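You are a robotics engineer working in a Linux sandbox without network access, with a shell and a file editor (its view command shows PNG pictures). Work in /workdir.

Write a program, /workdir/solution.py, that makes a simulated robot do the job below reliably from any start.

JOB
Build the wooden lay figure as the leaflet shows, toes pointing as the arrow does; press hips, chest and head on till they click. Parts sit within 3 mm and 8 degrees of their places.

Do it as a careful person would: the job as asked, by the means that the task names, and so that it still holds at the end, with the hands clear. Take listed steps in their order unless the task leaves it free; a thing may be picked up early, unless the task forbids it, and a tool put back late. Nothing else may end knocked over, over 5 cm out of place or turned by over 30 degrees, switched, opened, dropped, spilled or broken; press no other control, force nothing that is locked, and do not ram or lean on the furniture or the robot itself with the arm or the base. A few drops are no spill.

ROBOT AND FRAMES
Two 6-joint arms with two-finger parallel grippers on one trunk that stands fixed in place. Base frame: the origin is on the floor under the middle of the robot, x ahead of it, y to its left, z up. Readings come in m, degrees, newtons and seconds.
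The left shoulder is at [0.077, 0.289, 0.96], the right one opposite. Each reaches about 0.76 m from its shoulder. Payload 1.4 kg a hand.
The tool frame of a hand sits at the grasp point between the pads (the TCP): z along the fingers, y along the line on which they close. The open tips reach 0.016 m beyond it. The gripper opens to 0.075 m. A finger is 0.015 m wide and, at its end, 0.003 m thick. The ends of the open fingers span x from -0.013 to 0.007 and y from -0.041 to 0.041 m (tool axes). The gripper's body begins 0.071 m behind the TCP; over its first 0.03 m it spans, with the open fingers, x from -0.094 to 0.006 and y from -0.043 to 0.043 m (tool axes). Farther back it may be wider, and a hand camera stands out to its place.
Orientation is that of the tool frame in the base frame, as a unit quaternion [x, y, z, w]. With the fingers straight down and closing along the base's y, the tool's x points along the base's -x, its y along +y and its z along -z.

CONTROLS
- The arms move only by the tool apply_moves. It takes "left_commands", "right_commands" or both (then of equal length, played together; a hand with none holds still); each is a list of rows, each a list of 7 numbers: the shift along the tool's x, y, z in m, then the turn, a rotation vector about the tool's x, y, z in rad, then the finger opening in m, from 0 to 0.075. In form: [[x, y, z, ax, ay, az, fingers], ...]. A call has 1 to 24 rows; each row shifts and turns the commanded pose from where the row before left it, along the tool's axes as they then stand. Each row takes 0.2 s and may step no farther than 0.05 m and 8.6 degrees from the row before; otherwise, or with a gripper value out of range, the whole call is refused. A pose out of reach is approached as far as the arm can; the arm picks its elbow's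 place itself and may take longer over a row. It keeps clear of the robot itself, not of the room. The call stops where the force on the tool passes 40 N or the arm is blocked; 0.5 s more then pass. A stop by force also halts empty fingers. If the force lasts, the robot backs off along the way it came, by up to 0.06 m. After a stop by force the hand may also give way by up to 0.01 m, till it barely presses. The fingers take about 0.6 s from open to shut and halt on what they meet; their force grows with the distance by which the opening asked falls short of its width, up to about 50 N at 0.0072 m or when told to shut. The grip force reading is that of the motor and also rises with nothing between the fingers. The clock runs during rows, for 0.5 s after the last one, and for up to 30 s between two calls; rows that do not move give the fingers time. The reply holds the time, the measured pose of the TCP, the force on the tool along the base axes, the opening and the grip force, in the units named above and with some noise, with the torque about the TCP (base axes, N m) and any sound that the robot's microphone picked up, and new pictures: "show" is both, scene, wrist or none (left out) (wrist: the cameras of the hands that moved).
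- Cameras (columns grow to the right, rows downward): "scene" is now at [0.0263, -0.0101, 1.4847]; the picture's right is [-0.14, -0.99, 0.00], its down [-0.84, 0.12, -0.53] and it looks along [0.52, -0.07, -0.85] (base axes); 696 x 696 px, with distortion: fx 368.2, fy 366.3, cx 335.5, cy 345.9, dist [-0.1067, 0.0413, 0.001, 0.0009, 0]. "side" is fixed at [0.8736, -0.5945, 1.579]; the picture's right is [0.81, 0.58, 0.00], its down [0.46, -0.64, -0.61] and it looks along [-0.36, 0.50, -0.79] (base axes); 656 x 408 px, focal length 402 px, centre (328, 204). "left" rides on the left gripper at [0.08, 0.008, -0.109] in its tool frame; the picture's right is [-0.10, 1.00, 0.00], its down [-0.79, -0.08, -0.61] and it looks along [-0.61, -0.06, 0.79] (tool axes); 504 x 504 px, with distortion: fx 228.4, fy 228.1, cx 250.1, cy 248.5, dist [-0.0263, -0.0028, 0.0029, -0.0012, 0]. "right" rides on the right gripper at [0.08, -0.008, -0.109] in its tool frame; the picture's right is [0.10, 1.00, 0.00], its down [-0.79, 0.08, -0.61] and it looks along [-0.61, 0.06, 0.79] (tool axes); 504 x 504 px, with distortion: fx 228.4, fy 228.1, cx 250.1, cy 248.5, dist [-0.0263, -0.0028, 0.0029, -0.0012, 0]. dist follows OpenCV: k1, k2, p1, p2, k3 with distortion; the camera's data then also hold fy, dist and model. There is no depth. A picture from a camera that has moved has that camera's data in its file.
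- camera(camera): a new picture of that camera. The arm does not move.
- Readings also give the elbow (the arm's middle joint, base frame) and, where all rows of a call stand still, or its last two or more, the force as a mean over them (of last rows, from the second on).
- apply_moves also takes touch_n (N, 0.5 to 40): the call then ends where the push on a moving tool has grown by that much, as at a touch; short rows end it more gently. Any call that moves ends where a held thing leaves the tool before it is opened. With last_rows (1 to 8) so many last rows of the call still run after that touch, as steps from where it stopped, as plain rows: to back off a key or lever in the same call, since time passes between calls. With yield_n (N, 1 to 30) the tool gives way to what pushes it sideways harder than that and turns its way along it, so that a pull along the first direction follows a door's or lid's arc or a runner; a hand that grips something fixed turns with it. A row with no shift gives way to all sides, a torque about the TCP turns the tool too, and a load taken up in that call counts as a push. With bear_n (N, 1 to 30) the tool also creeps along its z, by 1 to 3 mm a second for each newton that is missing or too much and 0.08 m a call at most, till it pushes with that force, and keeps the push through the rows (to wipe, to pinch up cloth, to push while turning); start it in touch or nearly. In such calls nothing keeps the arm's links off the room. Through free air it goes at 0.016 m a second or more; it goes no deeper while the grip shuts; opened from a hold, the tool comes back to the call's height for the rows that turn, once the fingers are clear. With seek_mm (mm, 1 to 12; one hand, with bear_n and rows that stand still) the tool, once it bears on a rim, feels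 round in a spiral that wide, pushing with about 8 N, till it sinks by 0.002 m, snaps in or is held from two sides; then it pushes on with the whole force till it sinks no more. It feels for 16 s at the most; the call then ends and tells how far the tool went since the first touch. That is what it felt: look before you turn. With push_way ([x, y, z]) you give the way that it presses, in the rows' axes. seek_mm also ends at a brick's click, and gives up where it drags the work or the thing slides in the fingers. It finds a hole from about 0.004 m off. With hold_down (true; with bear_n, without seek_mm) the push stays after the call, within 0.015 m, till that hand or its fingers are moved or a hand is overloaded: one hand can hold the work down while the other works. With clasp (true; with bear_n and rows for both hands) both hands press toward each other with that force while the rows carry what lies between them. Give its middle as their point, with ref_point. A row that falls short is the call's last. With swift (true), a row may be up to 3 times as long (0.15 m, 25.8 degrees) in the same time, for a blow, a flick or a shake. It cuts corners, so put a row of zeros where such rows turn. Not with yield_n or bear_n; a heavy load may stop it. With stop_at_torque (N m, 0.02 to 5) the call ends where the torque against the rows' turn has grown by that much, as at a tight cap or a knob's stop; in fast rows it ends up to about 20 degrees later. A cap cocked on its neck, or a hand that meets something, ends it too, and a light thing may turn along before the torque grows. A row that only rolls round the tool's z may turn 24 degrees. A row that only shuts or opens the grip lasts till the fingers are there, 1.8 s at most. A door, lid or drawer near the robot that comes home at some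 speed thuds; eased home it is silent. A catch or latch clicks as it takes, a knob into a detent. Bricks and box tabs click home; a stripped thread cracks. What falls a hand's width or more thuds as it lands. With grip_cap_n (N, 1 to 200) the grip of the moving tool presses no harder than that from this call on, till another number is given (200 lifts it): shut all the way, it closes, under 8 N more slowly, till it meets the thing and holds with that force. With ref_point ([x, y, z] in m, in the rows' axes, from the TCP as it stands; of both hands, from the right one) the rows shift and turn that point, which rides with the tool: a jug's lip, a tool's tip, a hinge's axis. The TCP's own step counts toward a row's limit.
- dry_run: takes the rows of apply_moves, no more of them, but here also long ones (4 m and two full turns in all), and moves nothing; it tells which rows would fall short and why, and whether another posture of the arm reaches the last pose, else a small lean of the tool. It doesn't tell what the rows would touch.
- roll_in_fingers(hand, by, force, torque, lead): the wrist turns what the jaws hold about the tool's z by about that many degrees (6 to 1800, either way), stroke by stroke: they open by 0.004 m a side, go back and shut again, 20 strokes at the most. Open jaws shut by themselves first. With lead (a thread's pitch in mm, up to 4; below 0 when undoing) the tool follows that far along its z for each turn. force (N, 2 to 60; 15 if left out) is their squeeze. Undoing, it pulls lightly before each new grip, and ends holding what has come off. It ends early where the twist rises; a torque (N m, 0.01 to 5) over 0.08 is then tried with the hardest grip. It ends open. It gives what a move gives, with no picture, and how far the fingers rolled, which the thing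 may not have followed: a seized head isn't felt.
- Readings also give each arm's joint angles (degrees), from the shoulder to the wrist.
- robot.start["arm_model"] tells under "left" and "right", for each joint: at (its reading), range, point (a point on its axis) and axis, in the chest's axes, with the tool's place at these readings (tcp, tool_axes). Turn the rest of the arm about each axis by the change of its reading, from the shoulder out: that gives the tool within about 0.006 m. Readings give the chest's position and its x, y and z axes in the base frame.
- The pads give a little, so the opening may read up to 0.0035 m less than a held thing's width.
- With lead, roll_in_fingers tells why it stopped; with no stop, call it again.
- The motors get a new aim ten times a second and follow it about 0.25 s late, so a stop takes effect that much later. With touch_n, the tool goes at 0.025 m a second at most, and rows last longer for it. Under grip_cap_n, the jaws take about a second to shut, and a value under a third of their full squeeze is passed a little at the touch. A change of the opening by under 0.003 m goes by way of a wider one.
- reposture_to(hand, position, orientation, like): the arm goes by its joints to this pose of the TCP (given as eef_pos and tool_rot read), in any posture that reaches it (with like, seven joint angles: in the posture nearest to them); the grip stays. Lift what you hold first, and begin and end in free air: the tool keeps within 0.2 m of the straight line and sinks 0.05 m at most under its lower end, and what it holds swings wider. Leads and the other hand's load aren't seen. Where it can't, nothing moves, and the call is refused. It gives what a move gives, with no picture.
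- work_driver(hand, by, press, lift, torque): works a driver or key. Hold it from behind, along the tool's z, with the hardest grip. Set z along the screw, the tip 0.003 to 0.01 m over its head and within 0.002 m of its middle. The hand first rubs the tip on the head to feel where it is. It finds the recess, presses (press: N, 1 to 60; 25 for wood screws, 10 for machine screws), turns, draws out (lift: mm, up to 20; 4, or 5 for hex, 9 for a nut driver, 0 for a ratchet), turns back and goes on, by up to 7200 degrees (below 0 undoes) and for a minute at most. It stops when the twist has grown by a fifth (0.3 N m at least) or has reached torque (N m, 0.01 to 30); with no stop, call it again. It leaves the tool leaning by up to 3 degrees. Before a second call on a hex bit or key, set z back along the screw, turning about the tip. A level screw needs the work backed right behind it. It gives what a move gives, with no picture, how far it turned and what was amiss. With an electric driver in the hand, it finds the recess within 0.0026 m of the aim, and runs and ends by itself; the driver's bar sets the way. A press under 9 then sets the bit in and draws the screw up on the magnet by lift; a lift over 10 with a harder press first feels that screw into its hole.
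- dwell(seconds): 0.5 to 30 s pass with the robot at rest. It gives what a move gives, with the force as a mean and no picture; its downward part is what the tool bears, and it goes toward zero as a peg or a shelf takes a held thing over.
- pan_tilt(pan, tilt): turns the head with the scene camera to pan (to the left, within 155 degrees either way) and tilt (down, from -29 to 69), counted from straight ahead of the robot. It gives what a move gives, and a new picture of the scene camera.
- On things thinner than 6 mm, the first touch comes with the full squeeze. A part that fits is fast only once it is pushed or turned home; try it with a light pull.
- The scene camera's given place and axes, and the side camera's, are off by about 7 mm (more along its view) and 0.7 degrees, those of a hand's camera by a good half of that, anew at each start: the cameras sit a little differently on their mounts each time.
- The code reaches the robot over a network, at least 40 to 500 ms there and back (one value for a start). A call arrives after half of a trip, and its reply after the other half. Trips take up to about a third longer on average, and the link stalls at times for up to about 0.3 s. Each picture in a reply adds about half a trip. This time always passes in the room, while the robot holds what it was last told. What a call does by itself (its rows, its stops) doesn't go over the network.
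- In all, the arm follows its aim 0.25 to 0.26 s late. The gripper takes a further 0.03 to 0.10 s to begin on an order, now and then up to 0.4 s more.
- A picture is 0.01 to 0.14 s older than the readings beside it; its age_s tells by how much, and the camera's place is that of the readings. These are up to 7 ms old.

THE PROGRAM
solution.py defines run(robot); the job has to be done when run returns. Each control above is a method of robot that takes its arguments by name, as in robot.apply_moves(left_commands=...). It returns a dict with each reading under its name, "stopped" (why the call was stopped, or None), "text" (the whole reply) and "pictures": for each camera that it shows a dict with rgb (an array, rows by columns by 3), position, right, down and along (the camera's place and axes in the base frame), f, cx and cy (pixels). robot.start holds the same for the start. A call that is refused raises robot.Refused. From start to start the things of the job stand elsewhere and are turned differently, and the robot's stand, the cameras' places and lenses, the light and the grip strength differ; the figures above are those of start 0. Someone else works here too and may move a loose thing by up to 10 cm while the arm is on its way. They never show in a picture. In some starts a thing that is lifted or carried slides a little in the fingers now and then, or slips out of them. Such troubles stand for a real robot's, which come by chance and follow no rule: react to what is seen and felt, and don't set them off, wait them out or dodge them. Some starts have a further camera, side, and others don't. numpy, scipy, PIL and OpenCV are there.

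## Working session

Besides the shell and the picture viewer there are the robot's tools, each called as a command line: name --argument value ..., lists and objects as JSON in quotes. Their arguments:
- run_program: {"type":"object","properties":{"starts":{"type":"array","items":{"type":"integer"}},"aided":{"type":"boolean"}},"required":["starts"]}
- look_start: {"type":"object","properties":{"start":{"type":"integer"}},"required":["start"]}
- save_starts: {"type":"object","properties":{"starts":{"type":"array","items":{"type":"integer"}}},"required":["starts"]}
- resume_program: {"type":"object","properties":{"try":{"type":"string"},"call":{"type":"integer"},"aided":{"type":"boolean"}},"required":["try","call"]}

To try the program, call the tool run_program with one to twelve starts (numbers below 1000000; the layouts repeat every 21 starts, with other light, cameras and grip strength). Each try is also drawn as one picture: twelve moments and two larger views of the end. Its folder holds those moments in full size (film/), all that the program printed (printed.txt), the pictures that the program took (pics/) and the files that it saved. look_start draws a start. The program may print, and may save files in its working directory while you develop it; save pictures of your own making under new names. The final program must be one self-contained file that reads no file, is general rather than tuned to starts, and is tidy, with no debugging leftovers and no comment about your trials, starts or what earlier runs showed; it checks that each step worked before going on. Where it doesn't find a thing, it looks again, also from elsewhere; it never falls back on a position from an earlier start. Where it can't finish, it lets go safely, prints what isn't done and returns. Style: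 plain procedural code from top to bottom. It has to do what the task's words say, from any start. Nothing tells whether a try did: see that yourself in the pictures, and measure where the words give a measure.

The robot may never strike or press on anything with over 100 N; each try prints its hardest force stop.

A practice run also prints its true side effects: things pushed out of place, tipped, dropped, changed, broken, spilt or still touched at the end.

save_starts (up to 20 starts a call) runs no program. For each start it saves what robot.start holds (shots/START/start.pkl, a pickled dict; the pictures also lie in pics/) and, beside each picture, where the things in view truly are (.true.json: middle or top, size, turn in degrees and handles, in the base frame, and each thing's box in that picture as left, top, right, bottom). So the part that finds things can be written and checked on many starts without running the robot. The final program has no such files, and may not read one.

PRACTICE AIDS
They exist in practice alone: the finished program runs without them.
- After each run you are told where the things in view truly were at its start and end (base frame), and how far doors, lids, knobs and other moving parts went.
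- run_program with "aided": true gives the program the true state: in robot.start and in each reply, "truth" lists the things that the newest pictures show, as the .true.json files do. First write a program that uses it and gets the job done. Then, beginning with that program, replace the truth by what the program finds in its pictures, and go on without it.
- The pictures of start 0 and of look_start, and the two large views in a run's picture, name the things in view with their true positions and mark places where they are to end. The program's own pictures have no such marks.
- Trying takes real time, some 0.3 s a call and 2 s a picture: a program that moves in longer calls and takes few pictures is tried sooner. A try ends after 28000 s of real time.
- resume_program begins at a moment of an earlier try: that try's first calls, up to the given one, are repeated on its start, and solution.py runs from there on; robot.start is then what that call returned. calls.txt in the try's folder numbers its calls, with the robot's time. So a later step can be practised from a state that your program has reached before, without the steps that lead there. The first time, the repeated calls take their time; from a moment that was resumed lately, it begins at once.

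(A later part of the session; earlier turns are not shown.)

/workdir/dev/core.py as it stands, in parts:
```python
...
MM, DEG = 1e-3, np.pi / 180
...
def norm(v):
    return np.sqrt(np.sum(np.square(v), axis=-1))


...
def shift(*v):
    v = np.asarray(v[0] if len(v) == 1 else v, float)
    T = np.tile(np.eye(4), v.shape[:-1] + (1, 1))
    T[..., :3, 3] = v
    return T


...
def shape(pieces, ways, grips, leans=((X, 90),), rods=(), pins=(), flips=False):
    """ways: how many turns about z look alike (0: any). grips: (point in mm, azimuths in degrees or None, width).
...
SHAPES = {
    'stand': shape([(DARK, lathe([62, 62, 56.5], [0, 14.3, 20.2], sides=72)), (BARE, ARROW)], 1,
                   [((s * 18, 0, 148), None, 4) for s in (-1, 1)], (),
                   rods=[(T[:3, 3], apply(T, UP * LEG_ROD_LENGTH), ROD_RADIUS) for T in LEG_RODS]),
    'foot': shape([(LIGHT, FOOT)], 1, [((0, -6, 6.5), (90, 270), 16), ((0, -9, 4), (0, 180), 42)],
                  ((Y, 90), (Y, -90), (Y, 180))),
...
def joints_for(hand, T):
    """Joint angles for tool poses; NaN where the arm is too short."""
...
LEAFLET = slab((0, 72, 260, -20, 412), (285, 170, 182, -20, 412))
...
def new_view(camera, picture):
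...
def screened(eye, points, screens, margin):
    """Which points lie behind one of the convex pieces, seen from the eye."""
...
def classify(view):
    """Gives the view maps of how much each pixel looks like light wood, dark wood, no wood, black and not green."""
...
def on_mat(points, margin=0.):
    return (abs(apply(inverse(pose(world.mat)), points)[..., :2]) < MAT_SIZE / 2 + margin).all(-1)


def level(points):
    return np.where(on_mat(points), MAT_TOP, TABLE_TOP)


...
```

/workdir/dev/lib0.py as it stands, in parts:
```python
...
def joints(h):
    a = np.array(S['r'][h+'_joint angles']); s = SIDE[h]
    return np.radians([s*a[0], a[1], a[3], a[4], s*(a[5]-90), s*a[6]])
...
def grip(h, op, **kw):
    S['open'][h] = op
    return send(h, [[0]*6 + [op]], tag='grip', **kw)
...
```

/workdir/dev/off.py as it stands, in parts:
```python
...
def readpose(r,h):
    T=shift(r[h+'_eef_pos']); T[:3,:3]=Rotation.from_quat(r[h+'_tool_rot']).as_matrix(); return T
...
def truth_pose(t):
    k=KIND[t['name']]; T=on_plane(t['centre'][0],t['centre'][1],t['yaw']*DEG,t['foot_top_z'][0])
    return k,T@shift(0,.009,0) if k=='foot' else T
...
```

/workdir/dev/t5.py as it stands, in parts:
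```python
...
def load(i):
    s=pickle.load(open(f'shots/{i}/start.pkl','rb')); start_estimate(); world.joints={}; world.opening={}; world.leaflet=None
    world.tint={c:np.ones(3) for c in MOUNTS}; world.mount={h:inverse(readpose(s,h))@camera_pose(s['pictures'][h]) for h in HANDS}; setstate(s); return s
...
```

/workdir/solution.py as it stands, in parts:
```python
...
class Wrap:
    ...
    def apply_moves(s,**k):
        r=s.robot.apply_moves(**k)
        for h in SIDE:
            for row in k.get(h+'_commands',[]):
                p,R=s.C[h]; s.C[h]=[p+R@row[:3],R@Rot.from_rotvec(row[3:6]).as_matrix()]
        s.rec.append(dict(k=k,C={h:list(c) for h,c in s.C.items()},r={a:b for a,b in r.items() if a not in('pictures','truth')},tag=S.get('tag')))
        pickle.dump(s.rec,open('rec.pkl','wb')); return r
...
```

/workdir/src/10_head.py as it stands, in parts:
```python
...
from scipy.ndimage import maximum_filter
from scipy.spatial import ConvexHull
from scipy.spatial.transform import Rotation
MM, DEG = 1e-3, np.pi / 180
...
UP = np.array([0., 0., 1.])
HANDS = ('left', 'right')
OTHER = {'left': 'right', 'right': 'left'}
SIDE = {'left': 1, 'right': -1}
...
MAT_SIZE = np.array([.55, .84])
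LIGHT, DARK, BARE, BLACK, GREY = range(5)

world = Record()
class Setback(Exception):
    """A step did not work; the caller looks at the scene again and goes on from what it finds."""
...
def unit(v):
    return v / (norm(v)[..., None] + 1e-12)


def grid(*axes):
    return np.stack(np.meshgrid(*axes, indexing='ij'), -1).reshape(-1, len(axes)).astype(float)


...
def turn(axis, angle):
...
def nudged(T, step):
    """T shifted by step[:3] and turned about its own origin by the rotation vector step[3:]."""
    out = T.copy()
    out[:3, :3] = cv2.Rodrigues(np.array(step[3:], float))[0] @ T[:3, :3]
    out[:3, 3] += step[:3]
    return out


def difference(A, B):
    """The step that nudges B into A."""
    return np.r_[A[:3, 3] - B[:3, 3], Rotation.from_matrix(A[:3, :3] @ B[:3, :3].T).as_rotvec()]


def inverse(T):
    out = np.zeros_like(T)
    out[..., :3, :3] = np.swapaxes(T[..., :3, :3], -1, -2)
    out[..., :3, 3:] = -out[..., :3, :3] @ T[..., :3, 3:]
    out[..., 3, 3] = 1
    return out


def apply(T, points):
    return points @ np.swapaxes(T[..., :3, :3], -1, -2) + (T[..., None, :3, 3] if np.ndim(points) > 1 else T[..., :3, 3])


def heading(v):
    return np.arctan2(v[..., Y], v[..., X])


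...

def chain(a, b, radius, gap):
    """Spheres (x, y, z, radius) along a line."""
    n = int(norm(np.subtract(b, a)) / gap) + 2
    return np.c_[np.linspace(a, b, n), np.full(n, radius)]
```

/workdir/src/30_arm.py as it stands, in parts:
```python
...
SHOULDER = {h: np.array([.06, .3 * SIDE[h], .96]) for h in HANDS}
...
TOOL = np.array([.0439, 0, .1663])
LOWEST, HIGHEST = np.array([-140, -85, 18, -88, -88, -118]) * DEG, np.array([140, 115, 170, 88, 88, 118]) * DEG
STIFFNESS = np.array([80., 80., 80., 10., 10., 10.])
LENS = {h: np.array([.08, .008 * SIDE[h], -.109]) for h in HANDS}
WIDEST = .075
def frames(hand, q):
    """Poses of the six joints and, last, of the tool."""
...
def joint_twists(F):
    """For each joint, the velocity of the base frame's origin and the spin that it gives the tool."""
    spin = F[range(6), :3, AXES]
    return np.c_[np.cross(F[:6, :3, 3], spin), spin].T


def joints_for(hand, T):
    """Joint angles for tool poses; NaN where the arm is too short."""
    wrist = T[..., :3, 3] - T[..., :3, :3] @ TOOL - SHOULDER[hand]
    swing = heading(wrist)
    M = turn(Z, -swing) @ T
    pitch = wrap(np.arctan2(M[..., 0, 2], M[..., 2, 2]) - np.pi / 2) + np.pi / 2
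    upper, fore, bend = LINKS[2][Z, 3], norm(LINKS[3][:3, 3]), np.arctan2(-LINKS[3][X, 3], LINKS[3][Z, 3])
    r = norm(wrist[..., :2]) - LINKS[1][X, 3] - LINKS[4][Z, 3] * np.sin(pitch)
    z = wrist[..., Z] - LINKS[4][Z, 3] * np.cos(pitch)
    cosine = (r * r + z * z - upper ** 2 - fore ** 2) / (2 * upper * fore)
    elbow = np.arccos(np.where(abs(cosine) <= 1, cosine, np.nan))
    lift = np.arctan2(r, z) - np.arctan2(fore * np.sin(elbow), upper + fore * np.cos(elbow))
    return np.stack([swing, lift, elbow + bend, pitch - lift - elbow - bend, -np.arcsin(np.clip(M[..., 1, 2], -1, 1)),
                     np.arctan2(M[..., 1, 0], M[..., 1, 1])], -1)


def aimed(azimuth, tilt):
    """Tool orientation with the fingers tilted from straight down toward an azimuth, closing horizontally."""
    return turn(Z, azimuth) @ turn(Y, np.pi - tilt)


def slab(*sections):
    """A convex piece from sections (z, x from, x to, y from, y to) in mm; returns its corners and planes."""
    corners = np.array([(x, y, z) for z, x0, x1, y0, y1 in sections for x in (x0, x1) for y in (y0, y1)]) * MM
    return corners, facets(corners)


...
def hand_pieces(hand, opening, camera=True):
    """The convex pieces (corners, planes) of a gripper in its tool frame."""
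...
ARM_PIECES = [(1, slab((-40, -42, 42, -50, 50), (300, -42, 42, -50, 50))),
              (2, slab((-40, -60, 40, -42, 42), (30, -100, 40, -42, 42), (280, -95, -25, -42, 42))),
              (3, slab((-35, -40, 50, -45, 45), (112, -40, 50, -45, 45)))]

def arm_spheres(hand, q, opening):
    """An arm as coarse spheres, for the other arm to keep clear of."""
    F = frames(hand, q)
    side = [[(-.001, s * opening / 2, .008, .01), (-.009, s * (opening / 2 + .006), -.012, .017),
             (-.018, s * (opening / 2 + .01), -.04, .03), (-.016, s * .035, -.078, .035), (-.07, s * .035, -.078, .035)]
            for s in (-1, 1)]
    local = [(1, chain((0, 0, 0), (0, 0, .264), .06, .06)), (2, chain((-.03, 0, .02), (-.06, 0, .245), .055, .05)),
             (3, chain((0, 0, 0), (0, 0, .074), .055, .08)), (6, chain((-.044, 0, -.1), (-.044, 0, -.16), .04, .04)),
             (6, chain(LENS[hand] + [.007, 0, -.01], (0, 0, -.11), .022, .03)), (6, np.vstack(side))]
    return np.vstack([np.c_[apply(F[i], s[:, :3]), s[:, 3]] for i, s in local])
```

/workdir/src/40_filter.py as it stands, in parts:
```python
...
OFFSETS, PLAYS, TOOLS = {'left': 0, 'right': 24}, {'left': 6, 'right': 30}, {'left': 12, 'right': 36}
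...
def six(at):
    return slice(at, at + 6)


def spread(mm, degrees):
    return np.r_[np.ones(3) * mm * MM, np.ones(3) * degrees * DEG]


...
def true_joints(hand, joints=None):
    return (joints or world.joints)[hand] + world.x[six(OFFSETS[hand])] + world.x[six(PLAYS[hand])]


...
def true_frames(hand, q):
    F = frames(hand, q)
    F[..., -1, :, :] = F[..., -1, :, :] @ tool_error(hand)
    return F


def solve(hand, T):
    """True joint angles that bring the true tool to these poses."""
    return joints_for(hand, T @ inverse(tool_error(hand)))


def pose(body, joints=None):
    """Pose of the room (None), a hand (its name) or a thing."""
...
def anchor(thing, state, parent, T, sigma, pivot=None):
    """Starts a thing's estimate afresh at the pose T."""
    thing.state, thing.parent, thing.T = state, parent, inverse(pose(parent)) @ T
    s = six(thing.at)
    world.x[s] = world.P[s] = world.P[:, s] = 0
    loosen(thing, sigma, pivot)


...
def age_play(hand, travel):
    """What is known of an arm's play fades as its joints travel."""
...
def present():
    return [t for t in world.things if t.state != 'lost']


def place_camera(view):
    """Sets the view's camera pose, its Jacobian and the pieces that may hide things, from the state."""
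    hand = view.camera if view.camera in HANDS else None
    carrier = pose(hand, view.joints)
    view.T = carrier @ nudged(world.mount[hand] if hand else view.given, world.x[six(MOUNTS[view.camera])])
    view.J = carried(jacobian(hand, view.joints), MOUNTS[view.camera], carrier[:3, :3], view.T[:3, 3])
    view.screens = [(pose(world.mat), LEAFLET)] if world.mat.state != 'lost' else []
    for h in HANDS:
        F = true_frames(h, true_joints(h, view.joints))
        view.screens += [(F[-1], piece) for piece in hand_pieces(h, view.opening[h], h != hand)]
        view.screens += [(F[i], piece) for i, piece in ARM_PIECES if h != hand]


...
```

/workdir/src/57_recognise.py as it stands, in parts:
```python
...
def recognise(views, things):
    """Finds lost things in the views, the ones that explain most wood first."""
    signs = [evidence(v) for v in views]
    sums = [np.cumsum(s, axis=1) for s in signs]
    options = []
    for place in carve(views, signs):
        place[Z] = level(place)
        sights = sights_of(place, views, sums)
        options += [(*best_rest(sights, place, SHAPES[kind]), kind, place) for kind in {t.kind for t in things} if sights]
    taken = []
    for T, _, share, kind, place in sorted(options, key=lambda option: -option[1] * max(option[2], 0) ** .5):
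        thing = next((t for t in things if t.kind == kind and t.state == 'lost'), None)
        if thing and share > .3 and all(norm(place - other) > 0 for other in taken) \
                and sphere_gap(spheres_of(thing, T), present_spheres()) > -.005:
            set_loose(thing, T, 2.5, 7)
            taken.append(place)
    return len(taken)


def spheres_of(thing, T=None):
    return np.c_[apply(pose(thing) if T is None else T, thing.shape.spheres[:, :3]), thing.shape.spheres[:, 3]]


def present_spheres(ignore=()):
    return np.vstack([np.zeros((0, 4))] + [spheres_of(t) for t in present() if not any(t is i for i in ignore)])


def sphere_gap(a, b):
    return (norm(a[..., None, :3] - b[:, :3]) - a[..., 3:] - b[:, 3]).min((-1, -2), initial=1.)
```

View /workdir/view/b.png

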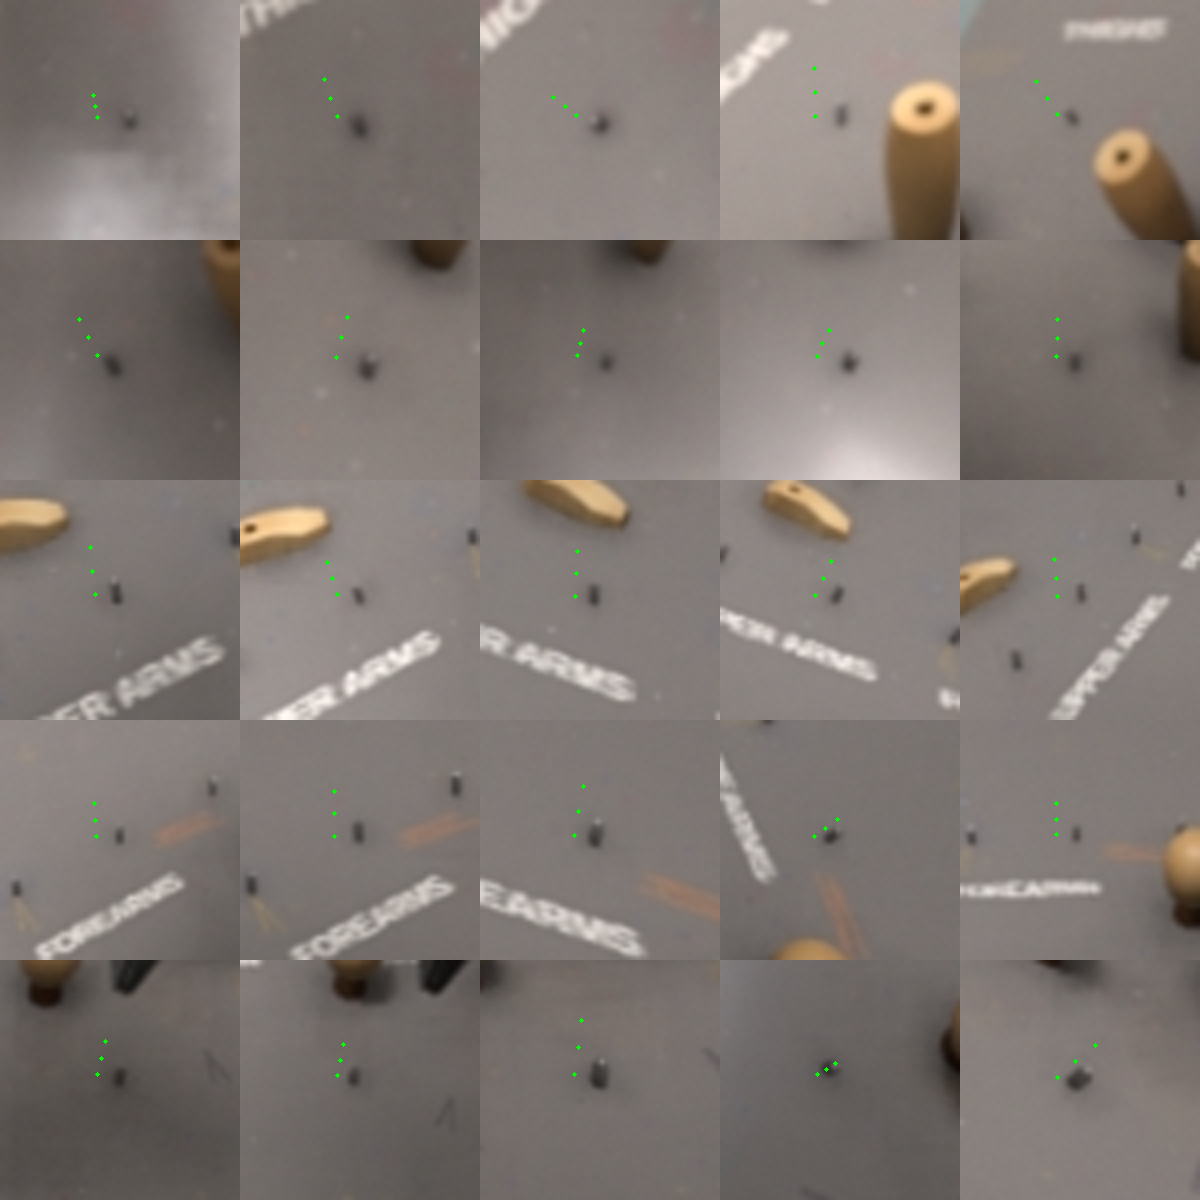

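```bash
cd /workdir && cat > dev/fr3.py <<'EOF'
from off import *
rec=pickle.load(open('runs/006_start0/rec.pkl','rb')); h='right'
def Q(e):
    T=shift(e['C'][h][0]); T[:3,:3]=e['C'][h][1]; return joints_for(h,T),joints_for(h,readpose(e['r'],h)),T,readpose(e['r'],h)
for j in range(6):
    E=[e for e in rec if e['tag']==f'joint{j}']; c0=Q(E[0])[0]
    print(j,'cmd ',np.array([(Q(e)[0]-c0)[j] for e in E])/DEG); print('  meas',np.array([(Q(e)[1]-c0)[j] for e in E])/DEG)
    print('  err mm',np.array([norm((Q(e)[2]-Q(e)[3])[:3,3]) for e in E])*1e3)
for tag in ('dither','plain','wait'):
    print(tag)
    for e in [e for e in rec if e['tag']==tag]: c,m,A,B=Q(e); print((m-c)/DEG,(B-A)[:3,3]*1e3,e['r']['time'])
EOF
python dev/fr3.py
```

```text
0 cmd  [ 0.    0.12  0.24  0.36  0.48  0.6   0.48  0.36  0.24  0.12 -0.   -0.12 -0.24 -0.36 -0.48]
  meas [-0.17  0.01  0.18  0.19  0.39  0.44  0.44  0.34  0.28  0.13  0.07 -0.03 -0.21 -0.35 -0.35]
  err mm [3.77 2.93 2.61 2.71 2.31 2.33 1.95 1.9  1.7  1.78 2.05 1.65 1.36 1.09 1.79]
1 cmd  [ 0.    0.12  0.24  0.36  0.48  0.6   0.48  0.36  0.24  0.12 -0.   -0.12 -0.24 -0.36 -0.48]
  meas [-0.13 -0.22 -0.17  0.26  0.26  0.27  0.27  0.37  0.42  0.43  0.18  0.21  0.04  0.04 -0.13]
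  err mm [1.98 2.5  2.89 2.27 2.64 2.86 2.01 1.32 0.86 0.82 2.99 3.05 2.89 3.87 3.4 ]
2 cmd  [ 0.    0.12  0.24  0.36  0.48  0.6   0.48  0.36  0.24  0.12  0.   -0.12 -0.24 -0.36 -0.48]
  meas [ 0.14  0.14  0.33  0.31  0.33  0.62  0.62  0.34  0.16  0.14  0.09  0.06 -0.34 -0.82 -0.63]
  err mm [2.33 1.88 1.72 0.92 0.64 1.31 2.03 2.08 1.2  1.58 1.29 1.81 0.86 0.82 1.2 ]
3 cmd  [ 0.    0.35  0.7   1.05  1.4   1.75  1.4   1.05  0.7   0.35  0.   -0.35 -0.7  -1.05 -1.4 ]
  meas [ 0.03  0.17  0.15  1.24  0.98  1.95  1.51  1.56  0.8   0.88  0.07 -0.43 -0.24 -1.01 -0.83]
  err mm [1.58 1.77 1.3  1.37 0.73 1.31 1.21 2.22 1.38 1.69 1.43 0.76 1.81 1.47 2.32]
4 cmd  [ 0.    0.35  0.7   1.05  1.4   1.75  1.4   1.05  0.7   0.35  0.   -0.35 -0.7  -1.05 -1.4 ]
  meas [-0.39  0.23  0.14  0.87  0.98  1.33  1.18  1.41  1.2   0.64 -0.12 -0.18 -0.59 -0.57 -1.15]
  err mm [1.7  2.37 2.05 1.99 1.86 1.53 0.99 1.01 1.46 0.68 1.3  0.84 0.45 0.89 0.61]
5 cmd  [ 0.   0.5  1.   1.5  2.   2.5  2.   1.5  1.   0.5  0.  -0.5 -1.  -1.5 -2. ]
  meas [-0.16  0.37  0.6   1.15  1.81  2.2   2.23  1.65  1.32  0.68  0.4  -0.02 -0.48 -1.04 -1.81]
  err mm [1.53 0.71 0.68 0.69 0.6  2.34 2.51 2.13 2.14 1.31 0.9  1.11 1.54 1.27 0.81]
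dither
[ 0.04  0.03  0.08 -0.13 -0.02 -0.01] [-0.02  0.43 -0.44] 105.4
[ 0.01  0.17 -0.04  0.05 -0.01  0.1 ] [-0.02  0.18 -1.2 ] 108.9
[ 0.2  -0.09  0.28 -0.02  0.06 -0.01] [-1.66  0.61 -1.1 ] 112.3
[0.05 0.04 0.13 0.27 0.03 0.08] [-1.4  -0.53 -1.71] 115.8
[ 0.22  0.01  0.   -0.02  0.02  0.23] [-1.1   1.58 -0.06] 119.2
[ 0.12 -0.16  0.04 -0.04  0.14  0.14] [-0.52  0.52  1.1 ] 122.6
[ 0.02 -0.2   0.1  -0.06 -0.21 -0.1 ] [-0.63  0.36  1.03] 126.1
[ 0.06 -0.04 -0.06 -0.06  0.02 -0.21] [0.13 0.51 0.9 ] 129.5
plain
[-0.   -0.27 -0.51  0.7   0.31  0.02] [-0.03 -1.2   3.99] 130.6
[ 0.33  0.86 -0.83  0.59  0.55  0.34] [ 0.45  1.94 -2.53] 131.6
[ 0.05  0.33 -0.75  0.4  -0.11 -0.04] [0.86 1.49 1.5 ] 132.6
[ 0.05 -0.23  0.04  0.47  0.27 -0.01] [-1.27 -1.56  0.59] 133.7
[ 0.15 -0.04  0.2  -0.32  0.1  -0.33] [-0.12  0.77 -0.29] 134.7
[-0.02 -0.31  0.16  0.12 -0.2   0.1 ] [-1.27 -0.33  1.17] 135.8
[ 0.14  0.28 -0.17 -0.22  0.16 -0.08] [ 0.99  1.44 -0.66] 136.8
[-0.34 -0.42  0.16  0.34 -0.53  0.04] [-0.97 -2.24  1.54] 137.8
wait
[-0.33 -0.26 -0.03  0.19 -0.32  0.08] [ 0.43 -1.84  1.84] 139.2
[-0.32 -0.27  0.01  0.16 -0.31  0.09] [ 0.33 -1.84  1.74] 140.7
```

```bash
cd /workdir && python - <<'EOF'
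p='src/30_arm.py'; s=open(p).read()
i=s.index('def arm_spheres')
s=s[:i]+'''def arm_spheres(hand, F, opening):
    """An arm with the joint poses F as coarse spheres, from the fingers back to the shoulder."""
    side = [[(-.001, s * opening / 2, .008, .01), (-.009, s * (opening / 2 + .006), -.012, .017),
             (-.018, s * (opening / 2 + .01), -.04, .03), (-.016, s * .035, -.078, .035), (-.07, s * .035, -.078, .035)]
            for s in (-1, 1)]
    local = [(6, np.vstack(side)), (6, chain(LENS[hand] + [.007, 0, -.01], (0, 0, -.11), .022, .03)),
             (6, chain((-.044, 0, -.1), (-.044, 0, -.16), .04, .04)), (3, chain((0, 0, .074), (0, 0, 0), .055, .08)),
             (2, chain((-.06, 0, .245), (-.03, 0, .02), .055, .05)), (1, chain((0, 0, .264), (0, 0, 0), .06, .06))]
    return np.concatenate([moved(F[..., i, :, :], spheres) for i, spheres in local], -2)
'''
s=s.replace("np.array([140, 115, 170, 88, 88, 118])","np.array([140, 100, 170, 88, 88, 118])")
s=s.replace('''def joints_for(hand, T):''','''def joints_for(hand, T):''')
open(p,'w').write(s)
p='src/10_head.py'; s=open(p).read()
s=s.replace('''def chain(a, b''','''def moved(T, spheres):
    centres = apply(T, spheres[:, :3])
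    return np.concatenate([centres, np.broadcast_to(spheres[:, 3:], centres.shape[:-1] + (1,))], -1)


def sphere_gap(a, b):
    return (norm(a[..., None, :3] - b[:, :3]) - a[..., 3:] - b[:, 3]).min((-1, -2), initial=1.)


def chain(a, b''')
s=s.replace("from scipy.spatial import ConvexHull","from scipy.sparse.csgraph import dijkstra\nfrom scipy.spatial import ConvexHull")
open(p,'w').write(s)
p='src/57_recognise.py'; s=open(p).read()
s=s[:s.index('def spheres_of')].rstrip()+'\n'
s=s.replace("sphere_gap(spheres_of(thing, T), present_spheres())","sphere_gap(moved(T, thing.shape.spheres), present_spheres())")
open(p,'w').write(s)
p='src/40_filter.py'; s=open(p).read()
s=s.replace('''def place_camera''','''def present_spheres(ignore=()):
    return np.vstack([NOTHING] + [moved(pose(t), t.shape.spheres) for t in present() if not any(t is i for i in ignore)])


def place_camera''')
open(p,'w').write(s)
p='src/10_head.py'; s=open(p).read()
s=s.replace("LIGHT, DARK, BARE","NOTHING = np.zeros((0, 4))\nLIGHT, DARK, BARE")
open(p,'w').write(s)
EOF
cat > src/60_space.py <<'EOF'


# ---------------------------------------------------------------------------------------------------- free space

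PEGS = np.array([(x, y, 3, 3) for x, y in [(-95, 340), (-175, 340), (-95, 210), (-175, 210), (-167, -332)]
                 + [(-67, -140 - 50 * i) for i in range(6)]]) * MM
TRUNK = [slab((740, -200, 165, -415, 415), (905, -200, 165, -415, 415)), slab((900, -60, 60, -60, 60), (1550, -60, 60, -60, 60))]
ARM_GAP, TRAVEL_GAP, LEAST_GAP = .025, .02, .003
HOME = {h: joints_for(h, shift(SHOULDER[h]) @ turn(Z, SIDE[h] * 35 * DEG) @ shift(.25, 0, .14) @ aimed(0, 45 * DEG)) for h in HANDS}


def held(hand):
    return next((t for t in world.things if t.state == 'held' and t.parent == hand), None)


def room_spheres(ignore=()):
    return np.vstack([present_spheres(ignore), moved(pose(world.mat), PEGS)])


def arm_at(hand, q, opening):
    """An arm at one or more postures, as spheres that include the gap that the other arm has to keep."""
    return arm_spheres(hand, true_frames(hand, q), opening).reshape(-1, 4) + [0, 0, 0, ARM_GAP]


def strain(hand, q):
    """A cost that grows near the joints' limits and is infinite beyond them."""
    q = q - world.x[six(OFFSETS[hand])]
    spare = np.nan_to_num(np.minimum(q - LOWEST, HIGHEST - q), nan=-1)
    cost = np.exp(-spare / (np.array([8, 8, 14, 6, 10, 10]) * DEG)).sum(-1) * 2 + .25 * (q[..., 4] ** 2 + .3 * q[..., 5] ** 2)
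    return np.where((spare > 0).all(-1), cost, np.inf)


def clearance(hand, q, opening, spheres, load=NOTHING):
    """For each posture, the smallest gap of the arm and its load to the room and to the spheres."""
    if len(q) > 300:
        return np.concatenate([clearance(hand, some, opening, spheres, load) for some in np.array_split(q, 2)])
    F = true_frames(hand, q)
    coarse, carried_load = arm_spheres(hand, F, opening)[:, :-8], moved(F[:, -1], load)
    gap = (carried_load[..., Z] - carried_load[..., 3] - level(carried_load[..., :3])).min(1, initial=.05)
    coarse = np.concatenate([coarse, carried_load], 1)
    gap = np.minimum(gap, (norm(coarse[..., :3] - SHOULDER[hand]) - coarse[..., 3]).min(1) - .08)
    for T, (_, planes) in [(pose(world.mat), LEAFLET)] + [(np.eye(4), piece) for piece in TRUNK]:
        outside = (apply(inverse(T), coarse[..., :3]) @ planes[:, :3].T + planes[:, 3]).max(-1)
        gap = np.minimum(gap, (outside - coarse[..., 3]).min(1))
    for link, pieces in [(6, hand_pieces(hand, opening))] + [(i, [piece]) for i, piece in ARM_PIECES]:
        corners = np.vstack([c for c, _ in pieces])
        placed = apply(F[:, link], corners)
        allowance = np.where((link == 6) & (corners[:, Z] > 0), 2 * MM, -4 * MM)
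        gap = np.minimum(gap, (placed[..., Z] - level(placed) + allowance).min(1))
        corners = np.r_[corners, load[:, :3]] if link == 6 else corners
        middle, half = (corners.max(0) + corners.min(0)) / 2, np.ptp(corners, axis=0) / 2
        centres = apply(F[:, link], middle)
        squares = np.square(centres).sum(1)[:, None] - 2 * centres @ spheres[:, :3].T + np.square(spheres[:, :3]).sum(1)
        n, m = np.nonzero(squares < np.square(norm(half) + spheres[:, 3] + .03))
        local = np.einsum('ni,nij->nj', spheres[m, :3] - F[n, link, :3, 3], F[n, link, :3, :3])
        near = (abs(local - middle) - half).max(1, initial=-1) < spheres[m, 3] + .04
        n, local, radii = n[near], local[near], spheres[m[near], 3]
        gaps = [(planes[:, :3] @ local.T + planes[:, 3:]).max(0) for _, planes in pieces]
        gaps += [norm(local - s[:3]) - s[3] for s in load if link == 6]
        np.minimum.at(gap, n, np.min(gaps, axis=0) - radii)
    return gap


def pose_costs(hand, tools, opening, spheres):
    """The cost of tool poses by strain and tightness; infinite where they are out of reach or touch something."""
    q = solve(hand, tools)
    cost = strain(hand, q)
    ok = np.isfinite(cost)
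    if ok.any():
        gap = clearance(hand, q[ok], opening, spheres)
        cost[ok] += np.where(gap > LEAST_GAP, 2 * np.exp((LEAST_GAP - gap) / .005), np.inf)
    return cost


def sweep_length(a, b):
    """Roughly how far the farthest part of an arm travels between postures."""
    return norm((a - b) * [.55, .55, .45, .25, .19, .13])


def route(hand, goal, opening):
    """Postures by which the arm reaches the goal, clear of everything."""
    thing, other = held(hand), OTHER[hand]
    load = moved(inverse(pose(hand)) @ pose(thing), thing.shape.spheres) if thing else NOTHING
    spheres = np.vstack([room_spheres([thing]), arm_at(other, true_joints(other), world.opening[other])])
    ends = np.array([true_joints(hand), goal])
    tools = true_frames(hand, ends)[:, -1]
    inward = unit((SHOULDER[hand] - tools[:, :3, 3]) * [1, 1, 0])
    vias = [solve(hand, shift(UP * up + inward * back) @ tools @ shift(0, 0, -out))
            for up, back, out in grid([0, .05, .12, .2], [0, .1], [0, .06])[1:]]
    vias += [solve(hand, shift(SHOULDER[hand]) @ turn(Z, swing * DEG) @ shift(r, 0, z) @ aimed(0, 45 * DEG))[None]
             for swing, r, z in grid(np.arange(-60, 61, 20), [.26, .38], [-.03, .08, .2])]
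    vias = np.vstack(vias + [HOME[hand]])
    vias = vias[np.isfinite(strain(hand, vias))]
    nodes = np.r_[ends, vias[clearance(hand, vias, opening, spheres, load) > TRAVEL_GAP / 2]]
    end_gaps = clearance(hand, ends, opening, spheres, load)
    off_mat = ~on_mat(true_frames(hand, nodes)[:, -1, :3, 3]) * (.3 if thing else 0)
    lengths = sweep_length(nodes[:, None], nodes) + .05 + off_mat + off_mat[:, None]
    checked = set()
    while True:
        total, before = dijkstra(lengths, indices=0, return_predecessors=True)
        if not np.isfinite(total[1]):
            raise Setback(f'the {hand} arm has no free way')
        path = [1]
        while path[0]:
            path.insert(0, before[path[0]])
        for a, b in [edge for edge in zip(path, path[1:]) if edge not in checked]:
            q = np.linspace(nodes[a], nodes[b], int(sweep_length(nodes[a], nodes[b]) / .012) + 2)
            wanted = np.minimum((end_gaps + .2 * sweep_length(q[:, None], ends)).min(1) - 2 * MM, TRAVEL_GAP)
            if (clearance(hand, q, opening, spheres, load) < wanted).any():
                lengths[a, b] = lengths[b, a] = np.inf
                break
            checked.add((a, b))
        else:
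            return nodes[path[1:]]
EOF
cat > src/65_motion.py <<'EOF'


# ---------------------------------------------------------------------------------------------------- moving

SHAKE = np.outer([1, 1, -.8, -.8, .6, .6, -.45, -.45, .3, .3, -.15, -.15, 0], np.array([.5, .5, -.5, -.5, -1.2, 1.5]) * DEG)


def read_pose(reply, hand):
    T = shift(reply[hand + '_eef_pos'])
    T[:3, :3] = Rotation.from_quat(reply[hand + '_tool_rot']).as_matrix()
    return T


def note(reply):
    """Takes a reply's readings into the estimate."""
    for hand in HANDS:
        q = joints_for(hand, read_pose(reply, hand))
        if not np.isfinite(q).all():
            a, s = np.array(reply[hand + '_joint angles']), -SIDE[hand]
            q = np.array([s * a[0], a[1], a[3], a[4], s * (a[5] - 90), s * a[6]]) * DEG
        age_play(hand, q - world.joints.get(hand, q))
        world.joints[hand], world.opening[hand] = q, reply[hand + '_opening']
    world.reply = reply
    return reply


def command(hand, q, push=None):
    """What to ask of the soft joints for the true posture q, with the tool pushing with the given force."""
    F = frames(hand, q)
    twists = joint_twists(F)
    push = world.push[hand] if push is None else push
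    torques = push @ twists[:3] + np.cross(F[-1, :3, 3], push) @ twists[3:]
    return q - world.x[six(OFFSETS[hand])] - world.x[six(PLAYS[hand])] + torques / STIFFNESS


def play(hand, commands, opening=None, pace=1., **options):
    """Leads the arm's command through these joint angles, each taking one row or as many as it needs."""
    world.grip[hand] = world.grip[hand] if opening is None else float(np.clip(opening, 0, WIDEST))
    path = [world.aim[hand]]
    for q in commands:
        if not np.isfinite(q).all():
            raise Setback(f'the {hand} arm cannot reach')
        tools = frames(hand, np.linspace(path[-1], q, 9))[:, -1]
        steps = np.array([difference(a, b) for a, b in zip(tools[1:], tools)])
        count = int(8 * max(norm(steps[:, :3]).max() / .045, norm(steps[:, 3:]).max() / (8 * DEG)) / pace) + 1
        path += list(np.linspace(path[-1], q, count + 1)[1:])
    tools = frames(hand, np.array(path))[:, -1]
    rows = [[*difference(step, np.eye(4)).tolist(), world.grip[hand]] for step in inverse(tools[:-1]) @ tools[1:]]
    for i in range(0, len(rows), 24):
        reply = note(world.robot.apply_moves(**{hand + '_commands': rows[i:i + 24]}, **options))
        if reply['stopped']:
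            world.aim[hand] = world.joints[hand]
            raise Setback(f'the {hand} arm was stopped: {reply["stopped"]}')
    world.aim[hand] = path[-1]


def set_fingers(hand, opening, **options):
    play(hand, [world.aim[hand]], opening, **options)


def travel(hand, goal, opening=None):
    """Takes the arm to a posture by a free way."""
    wide = max(world.opening[hand], opening or 0)
    if wide > world.opening[hand] and clearance(hand, true_joints(hand)[None], wide, room_spheres())[0] < LEAST_GAP:
        wide, opening = world.opening[hand], None
    way = route(hand, goal, wide)
    play(hand, [command(hand, q) for q in np.repeat(way, 2, axis=0)[:-1]], opening)
    if sweep_length(true_joints(hand), goal) > .025:
        world.aim[hand] = world.joints[hand]
        raise Setback(f'the {hand} arm did not arrive')


def line(hand, start, end, step=.015):
    """Postures along a straight way between two tool poses."""
    change = difference(end, start)
    count = int(max(norm(change[:3]), .2 * norm(change[3:])) / step) + 1
    return solve(hand, np.array([nudged(start, change * k / count) for k in range(1, count + 1)]))


def glide(hand, tool, opening=None, step=.015):
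    """Moves the tool straight to a pose."""
    play(hand, [command(hand, q) for q in line(hand, pose(hand), tool, step)], opening)


def settle(hand, tool, shake=1.):
    """Brings the tool exactly to a nearby pose, shaking the joints out of their friction."""
    play(hand, command(hand, solve(hand, tool)) + shake * SHAKE)


def go_home(hand):
    if sweep_length(true_joints(hand), HOME[hand]) > .03:
        travel(hand, HOME[hand], None if held(hand) else WIDEST)


def look(*cameras):
    """New views from the scene camera or from the given hands, with the arms at rest."""
    rows = {h + '_commands': [[0.] * 6 + [world.grip[h]]] for h in HANDS if h in cameras or 'scene' in cameras}
    reply = note(world.robot.apply_moves(**rows, show='scene' if 'scene' in cameras else 'wrist'))
    return [classify(new_view(camera, reply['pictures'][camera])) for camera in cameras]


def viewpoint(hand, target, preference, spheres, screens=(), probes=None):
    """The posture that shows a target to the hand's camera; preference(directions, distances) is a further cost."""
    swing, tilt, below, distance = grid(np.arange(-90, 91, 15) * DEG, np.arange(-15, 76, 10) * DEG,
                                        np.array([8, 20, 30]) * DEG, [.14, .18, .22, .28, .35, .45]).T
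    tools = aimed(heading(target - SHOULDER[hand]) + swing, tilt)
    directions = (tools @ turn(Y, -below))[:, :3, Z]
    eyes = target - directions * distance[:, None]
    q = solve(hand, shift(eyes) @ tools @ shift(-LENS[hand]))
    cost = strain(hand, q) + preference(directions, distance) + (30 * DEG - below)
    order = np.argsort(cost)[:np.isfinite(cost).sum()]
    for some in np.array_split(order, len(order) // 60 + 1):
        for i in some[clearance(hand, q[some], WIDEST, spheres) > TRAVEL_GAP] if len(some) else ():
            if not screened(eyes[i], target[None] if probes is None else probes, screens, .004).any():
                return q[i]
    raise Setback(f'the {hand} hand has no place to look from')
EOF
python tools/build.py && cat > dev/t12.py <<'EOF'
from off import *
from t5 import load
s=load(0); M=pickle.load(open('dev/mats.pkl','rb')); anchor(world.mat,'fixed',None,M[0],spread(1,1))
for k,T in [truth_pose(t) for t in s['truth']]:
    t=[t for t in world.things if t.kind==k and t.state=='lost'][0]; anchor(t,'loose',None,T,spread([.4,.4,.1],[.1,.1,.5]))
print({k:len(v.spheres) for k,v in SHAPES.items()},HOME['left']/DEG)
h='right'; S=room_spheres(); print(len(S))
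print(clearance(h,HOME[h][None],.075,S))
t0=time.time(); r=route('left',HOME['left'],.075); print(r/DEG,time.time()-t0)
t0=time.time(); q=viewpoint(h,np.array([.56,.06,.9]),lambda d,r:10*r+5*abs(d[:,2]+.3),S); print(q/DEG,time.time()-t0); t0=time.time(); print(route(h,q,.075)/DEG,time.time()-t0)
Q=q+np.random.randn(1000,6)*.1; t0=time.time(); clearance(h,Q,.075,S); print(time.time()-t0)
for q in (q,HOME[h],solve(h,shift(.43,0,.95)@aimed(.7,.8))):
    F=frames(h,q); print((frames(h,q+SHAKE[0])[-1]-F[-1])[:3,3]*1e3)
EOF
python dev/t12.py
```

```text
Traceback (most recent call last):
  File "/workdir/dev/t12.py", line 4, in <module>
    for k,T in [truth_pose(t) for t in s['truth']]:
                                       ~^^^^^^^^^
KeyError: 'truth'
```

```bash
cd /workdir && ls shots/0 shots/0/pics; python -c "
import json; d=json.load(open('shots/0/pics/000_scene.true.json')); print(str(d)[:900])"
```

```text
shots/0:
pics
start.pkl

shots/0/pics:
000_left.json
000_left.png
000_left.true.json
000_right.json
000_right.png
000_right.true.json
000_scene.json
000_scene.png
000_scene.true.json
000_side.json
000_side.png
000_side.true.json
{'time_s': 0.0, 'things': [{'name': 'figure stand', 'centre': [0.558, 0.063, 0.82], 'size': [0.124, 0.124, 0.163], 'yaw': 174.0, 'tilt': 0, 'foot_top_z': [0.739, 0.902], 'box': [254, 277, 305, 349]}, {'name': 'waist ball', 'centre': [0.474, -0.109, 0.746], 'size': [0.027, 0.027, 0.014], 'yaw': 147.0, 'tilt': 0, 'foot_top_z': [0.739, 0.753], 'box': [349, 341, 360, 351]}, {'name': 'wooden foot', 'centre': [0.448, 0.022, 0.745], 'size': [0.018, 0.042, 0.013], 'yaw': -137.0, 'tilt': 0, 'foot_top_z': [0.739, 0.752], 'box': [293, 356, 307, 371]}, {'name': 'wooden shin', 'centre': [0.455, 0.082, 0.763], 'size': [0.017, 0.017, 0.049], 'yaw': 85.0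, 'tilt': 0, 'foot_top_z': [0.739, 0.788], 'box': [270, 351, 277, 366]}, {'name': 'knee ball', 'centre': [0.453, -0.067, 0.746], 'size': [0.018, 0.018, 0.014], 'yaw': 142.0, 'tilt': 0, 'foot_top_z': [0.739, 0.753], 'box': [334, 352, 341, 359]}, {'name': 
```

```bash
cd /workdir && cat >> dev/off.py <<'EOF'
def shot_truth(i):
    import json,glob; out={}
    for f in glob.glob(f'shots/{i}/pics/*.true.json'):
        for t in json.load(open(f))['things']: out[(t['name'],tuple(t['centre']))]=t
    return list(out.values())
EOF
sed -i "s/s\['truth'\]/shot_truth(0)/" dev/t12.py && python dev/t12.py
```

```text
{'stand': 134, 'foot': 18, 'shin': 7, 'knee': 1, 'thigh': 5, 'hips': 18, 'waist': 7, 'chest': 70, 'head': 8, 'upper arm': 12, 'forearm': 7, 'hand': 9} [ 35.   -30.51 107.52  57.99   0.     0.  ]
270
[0.05]
[[ 35.   -30.51 107.52  57.99   0.     0.  ]] 0.021556854248046875
[39.03 53.   50.97 32.52 12.81 13.15] 0.007483243942260742
[[39.03 53.   50.97 32.52 12.81 13.15]] 0.02223515510559082
0.06220364570617676
[-3.13 10.27 -1.03]
[6.92 3.51 2.43]
[-2.58  9.24  0.7 ]
```

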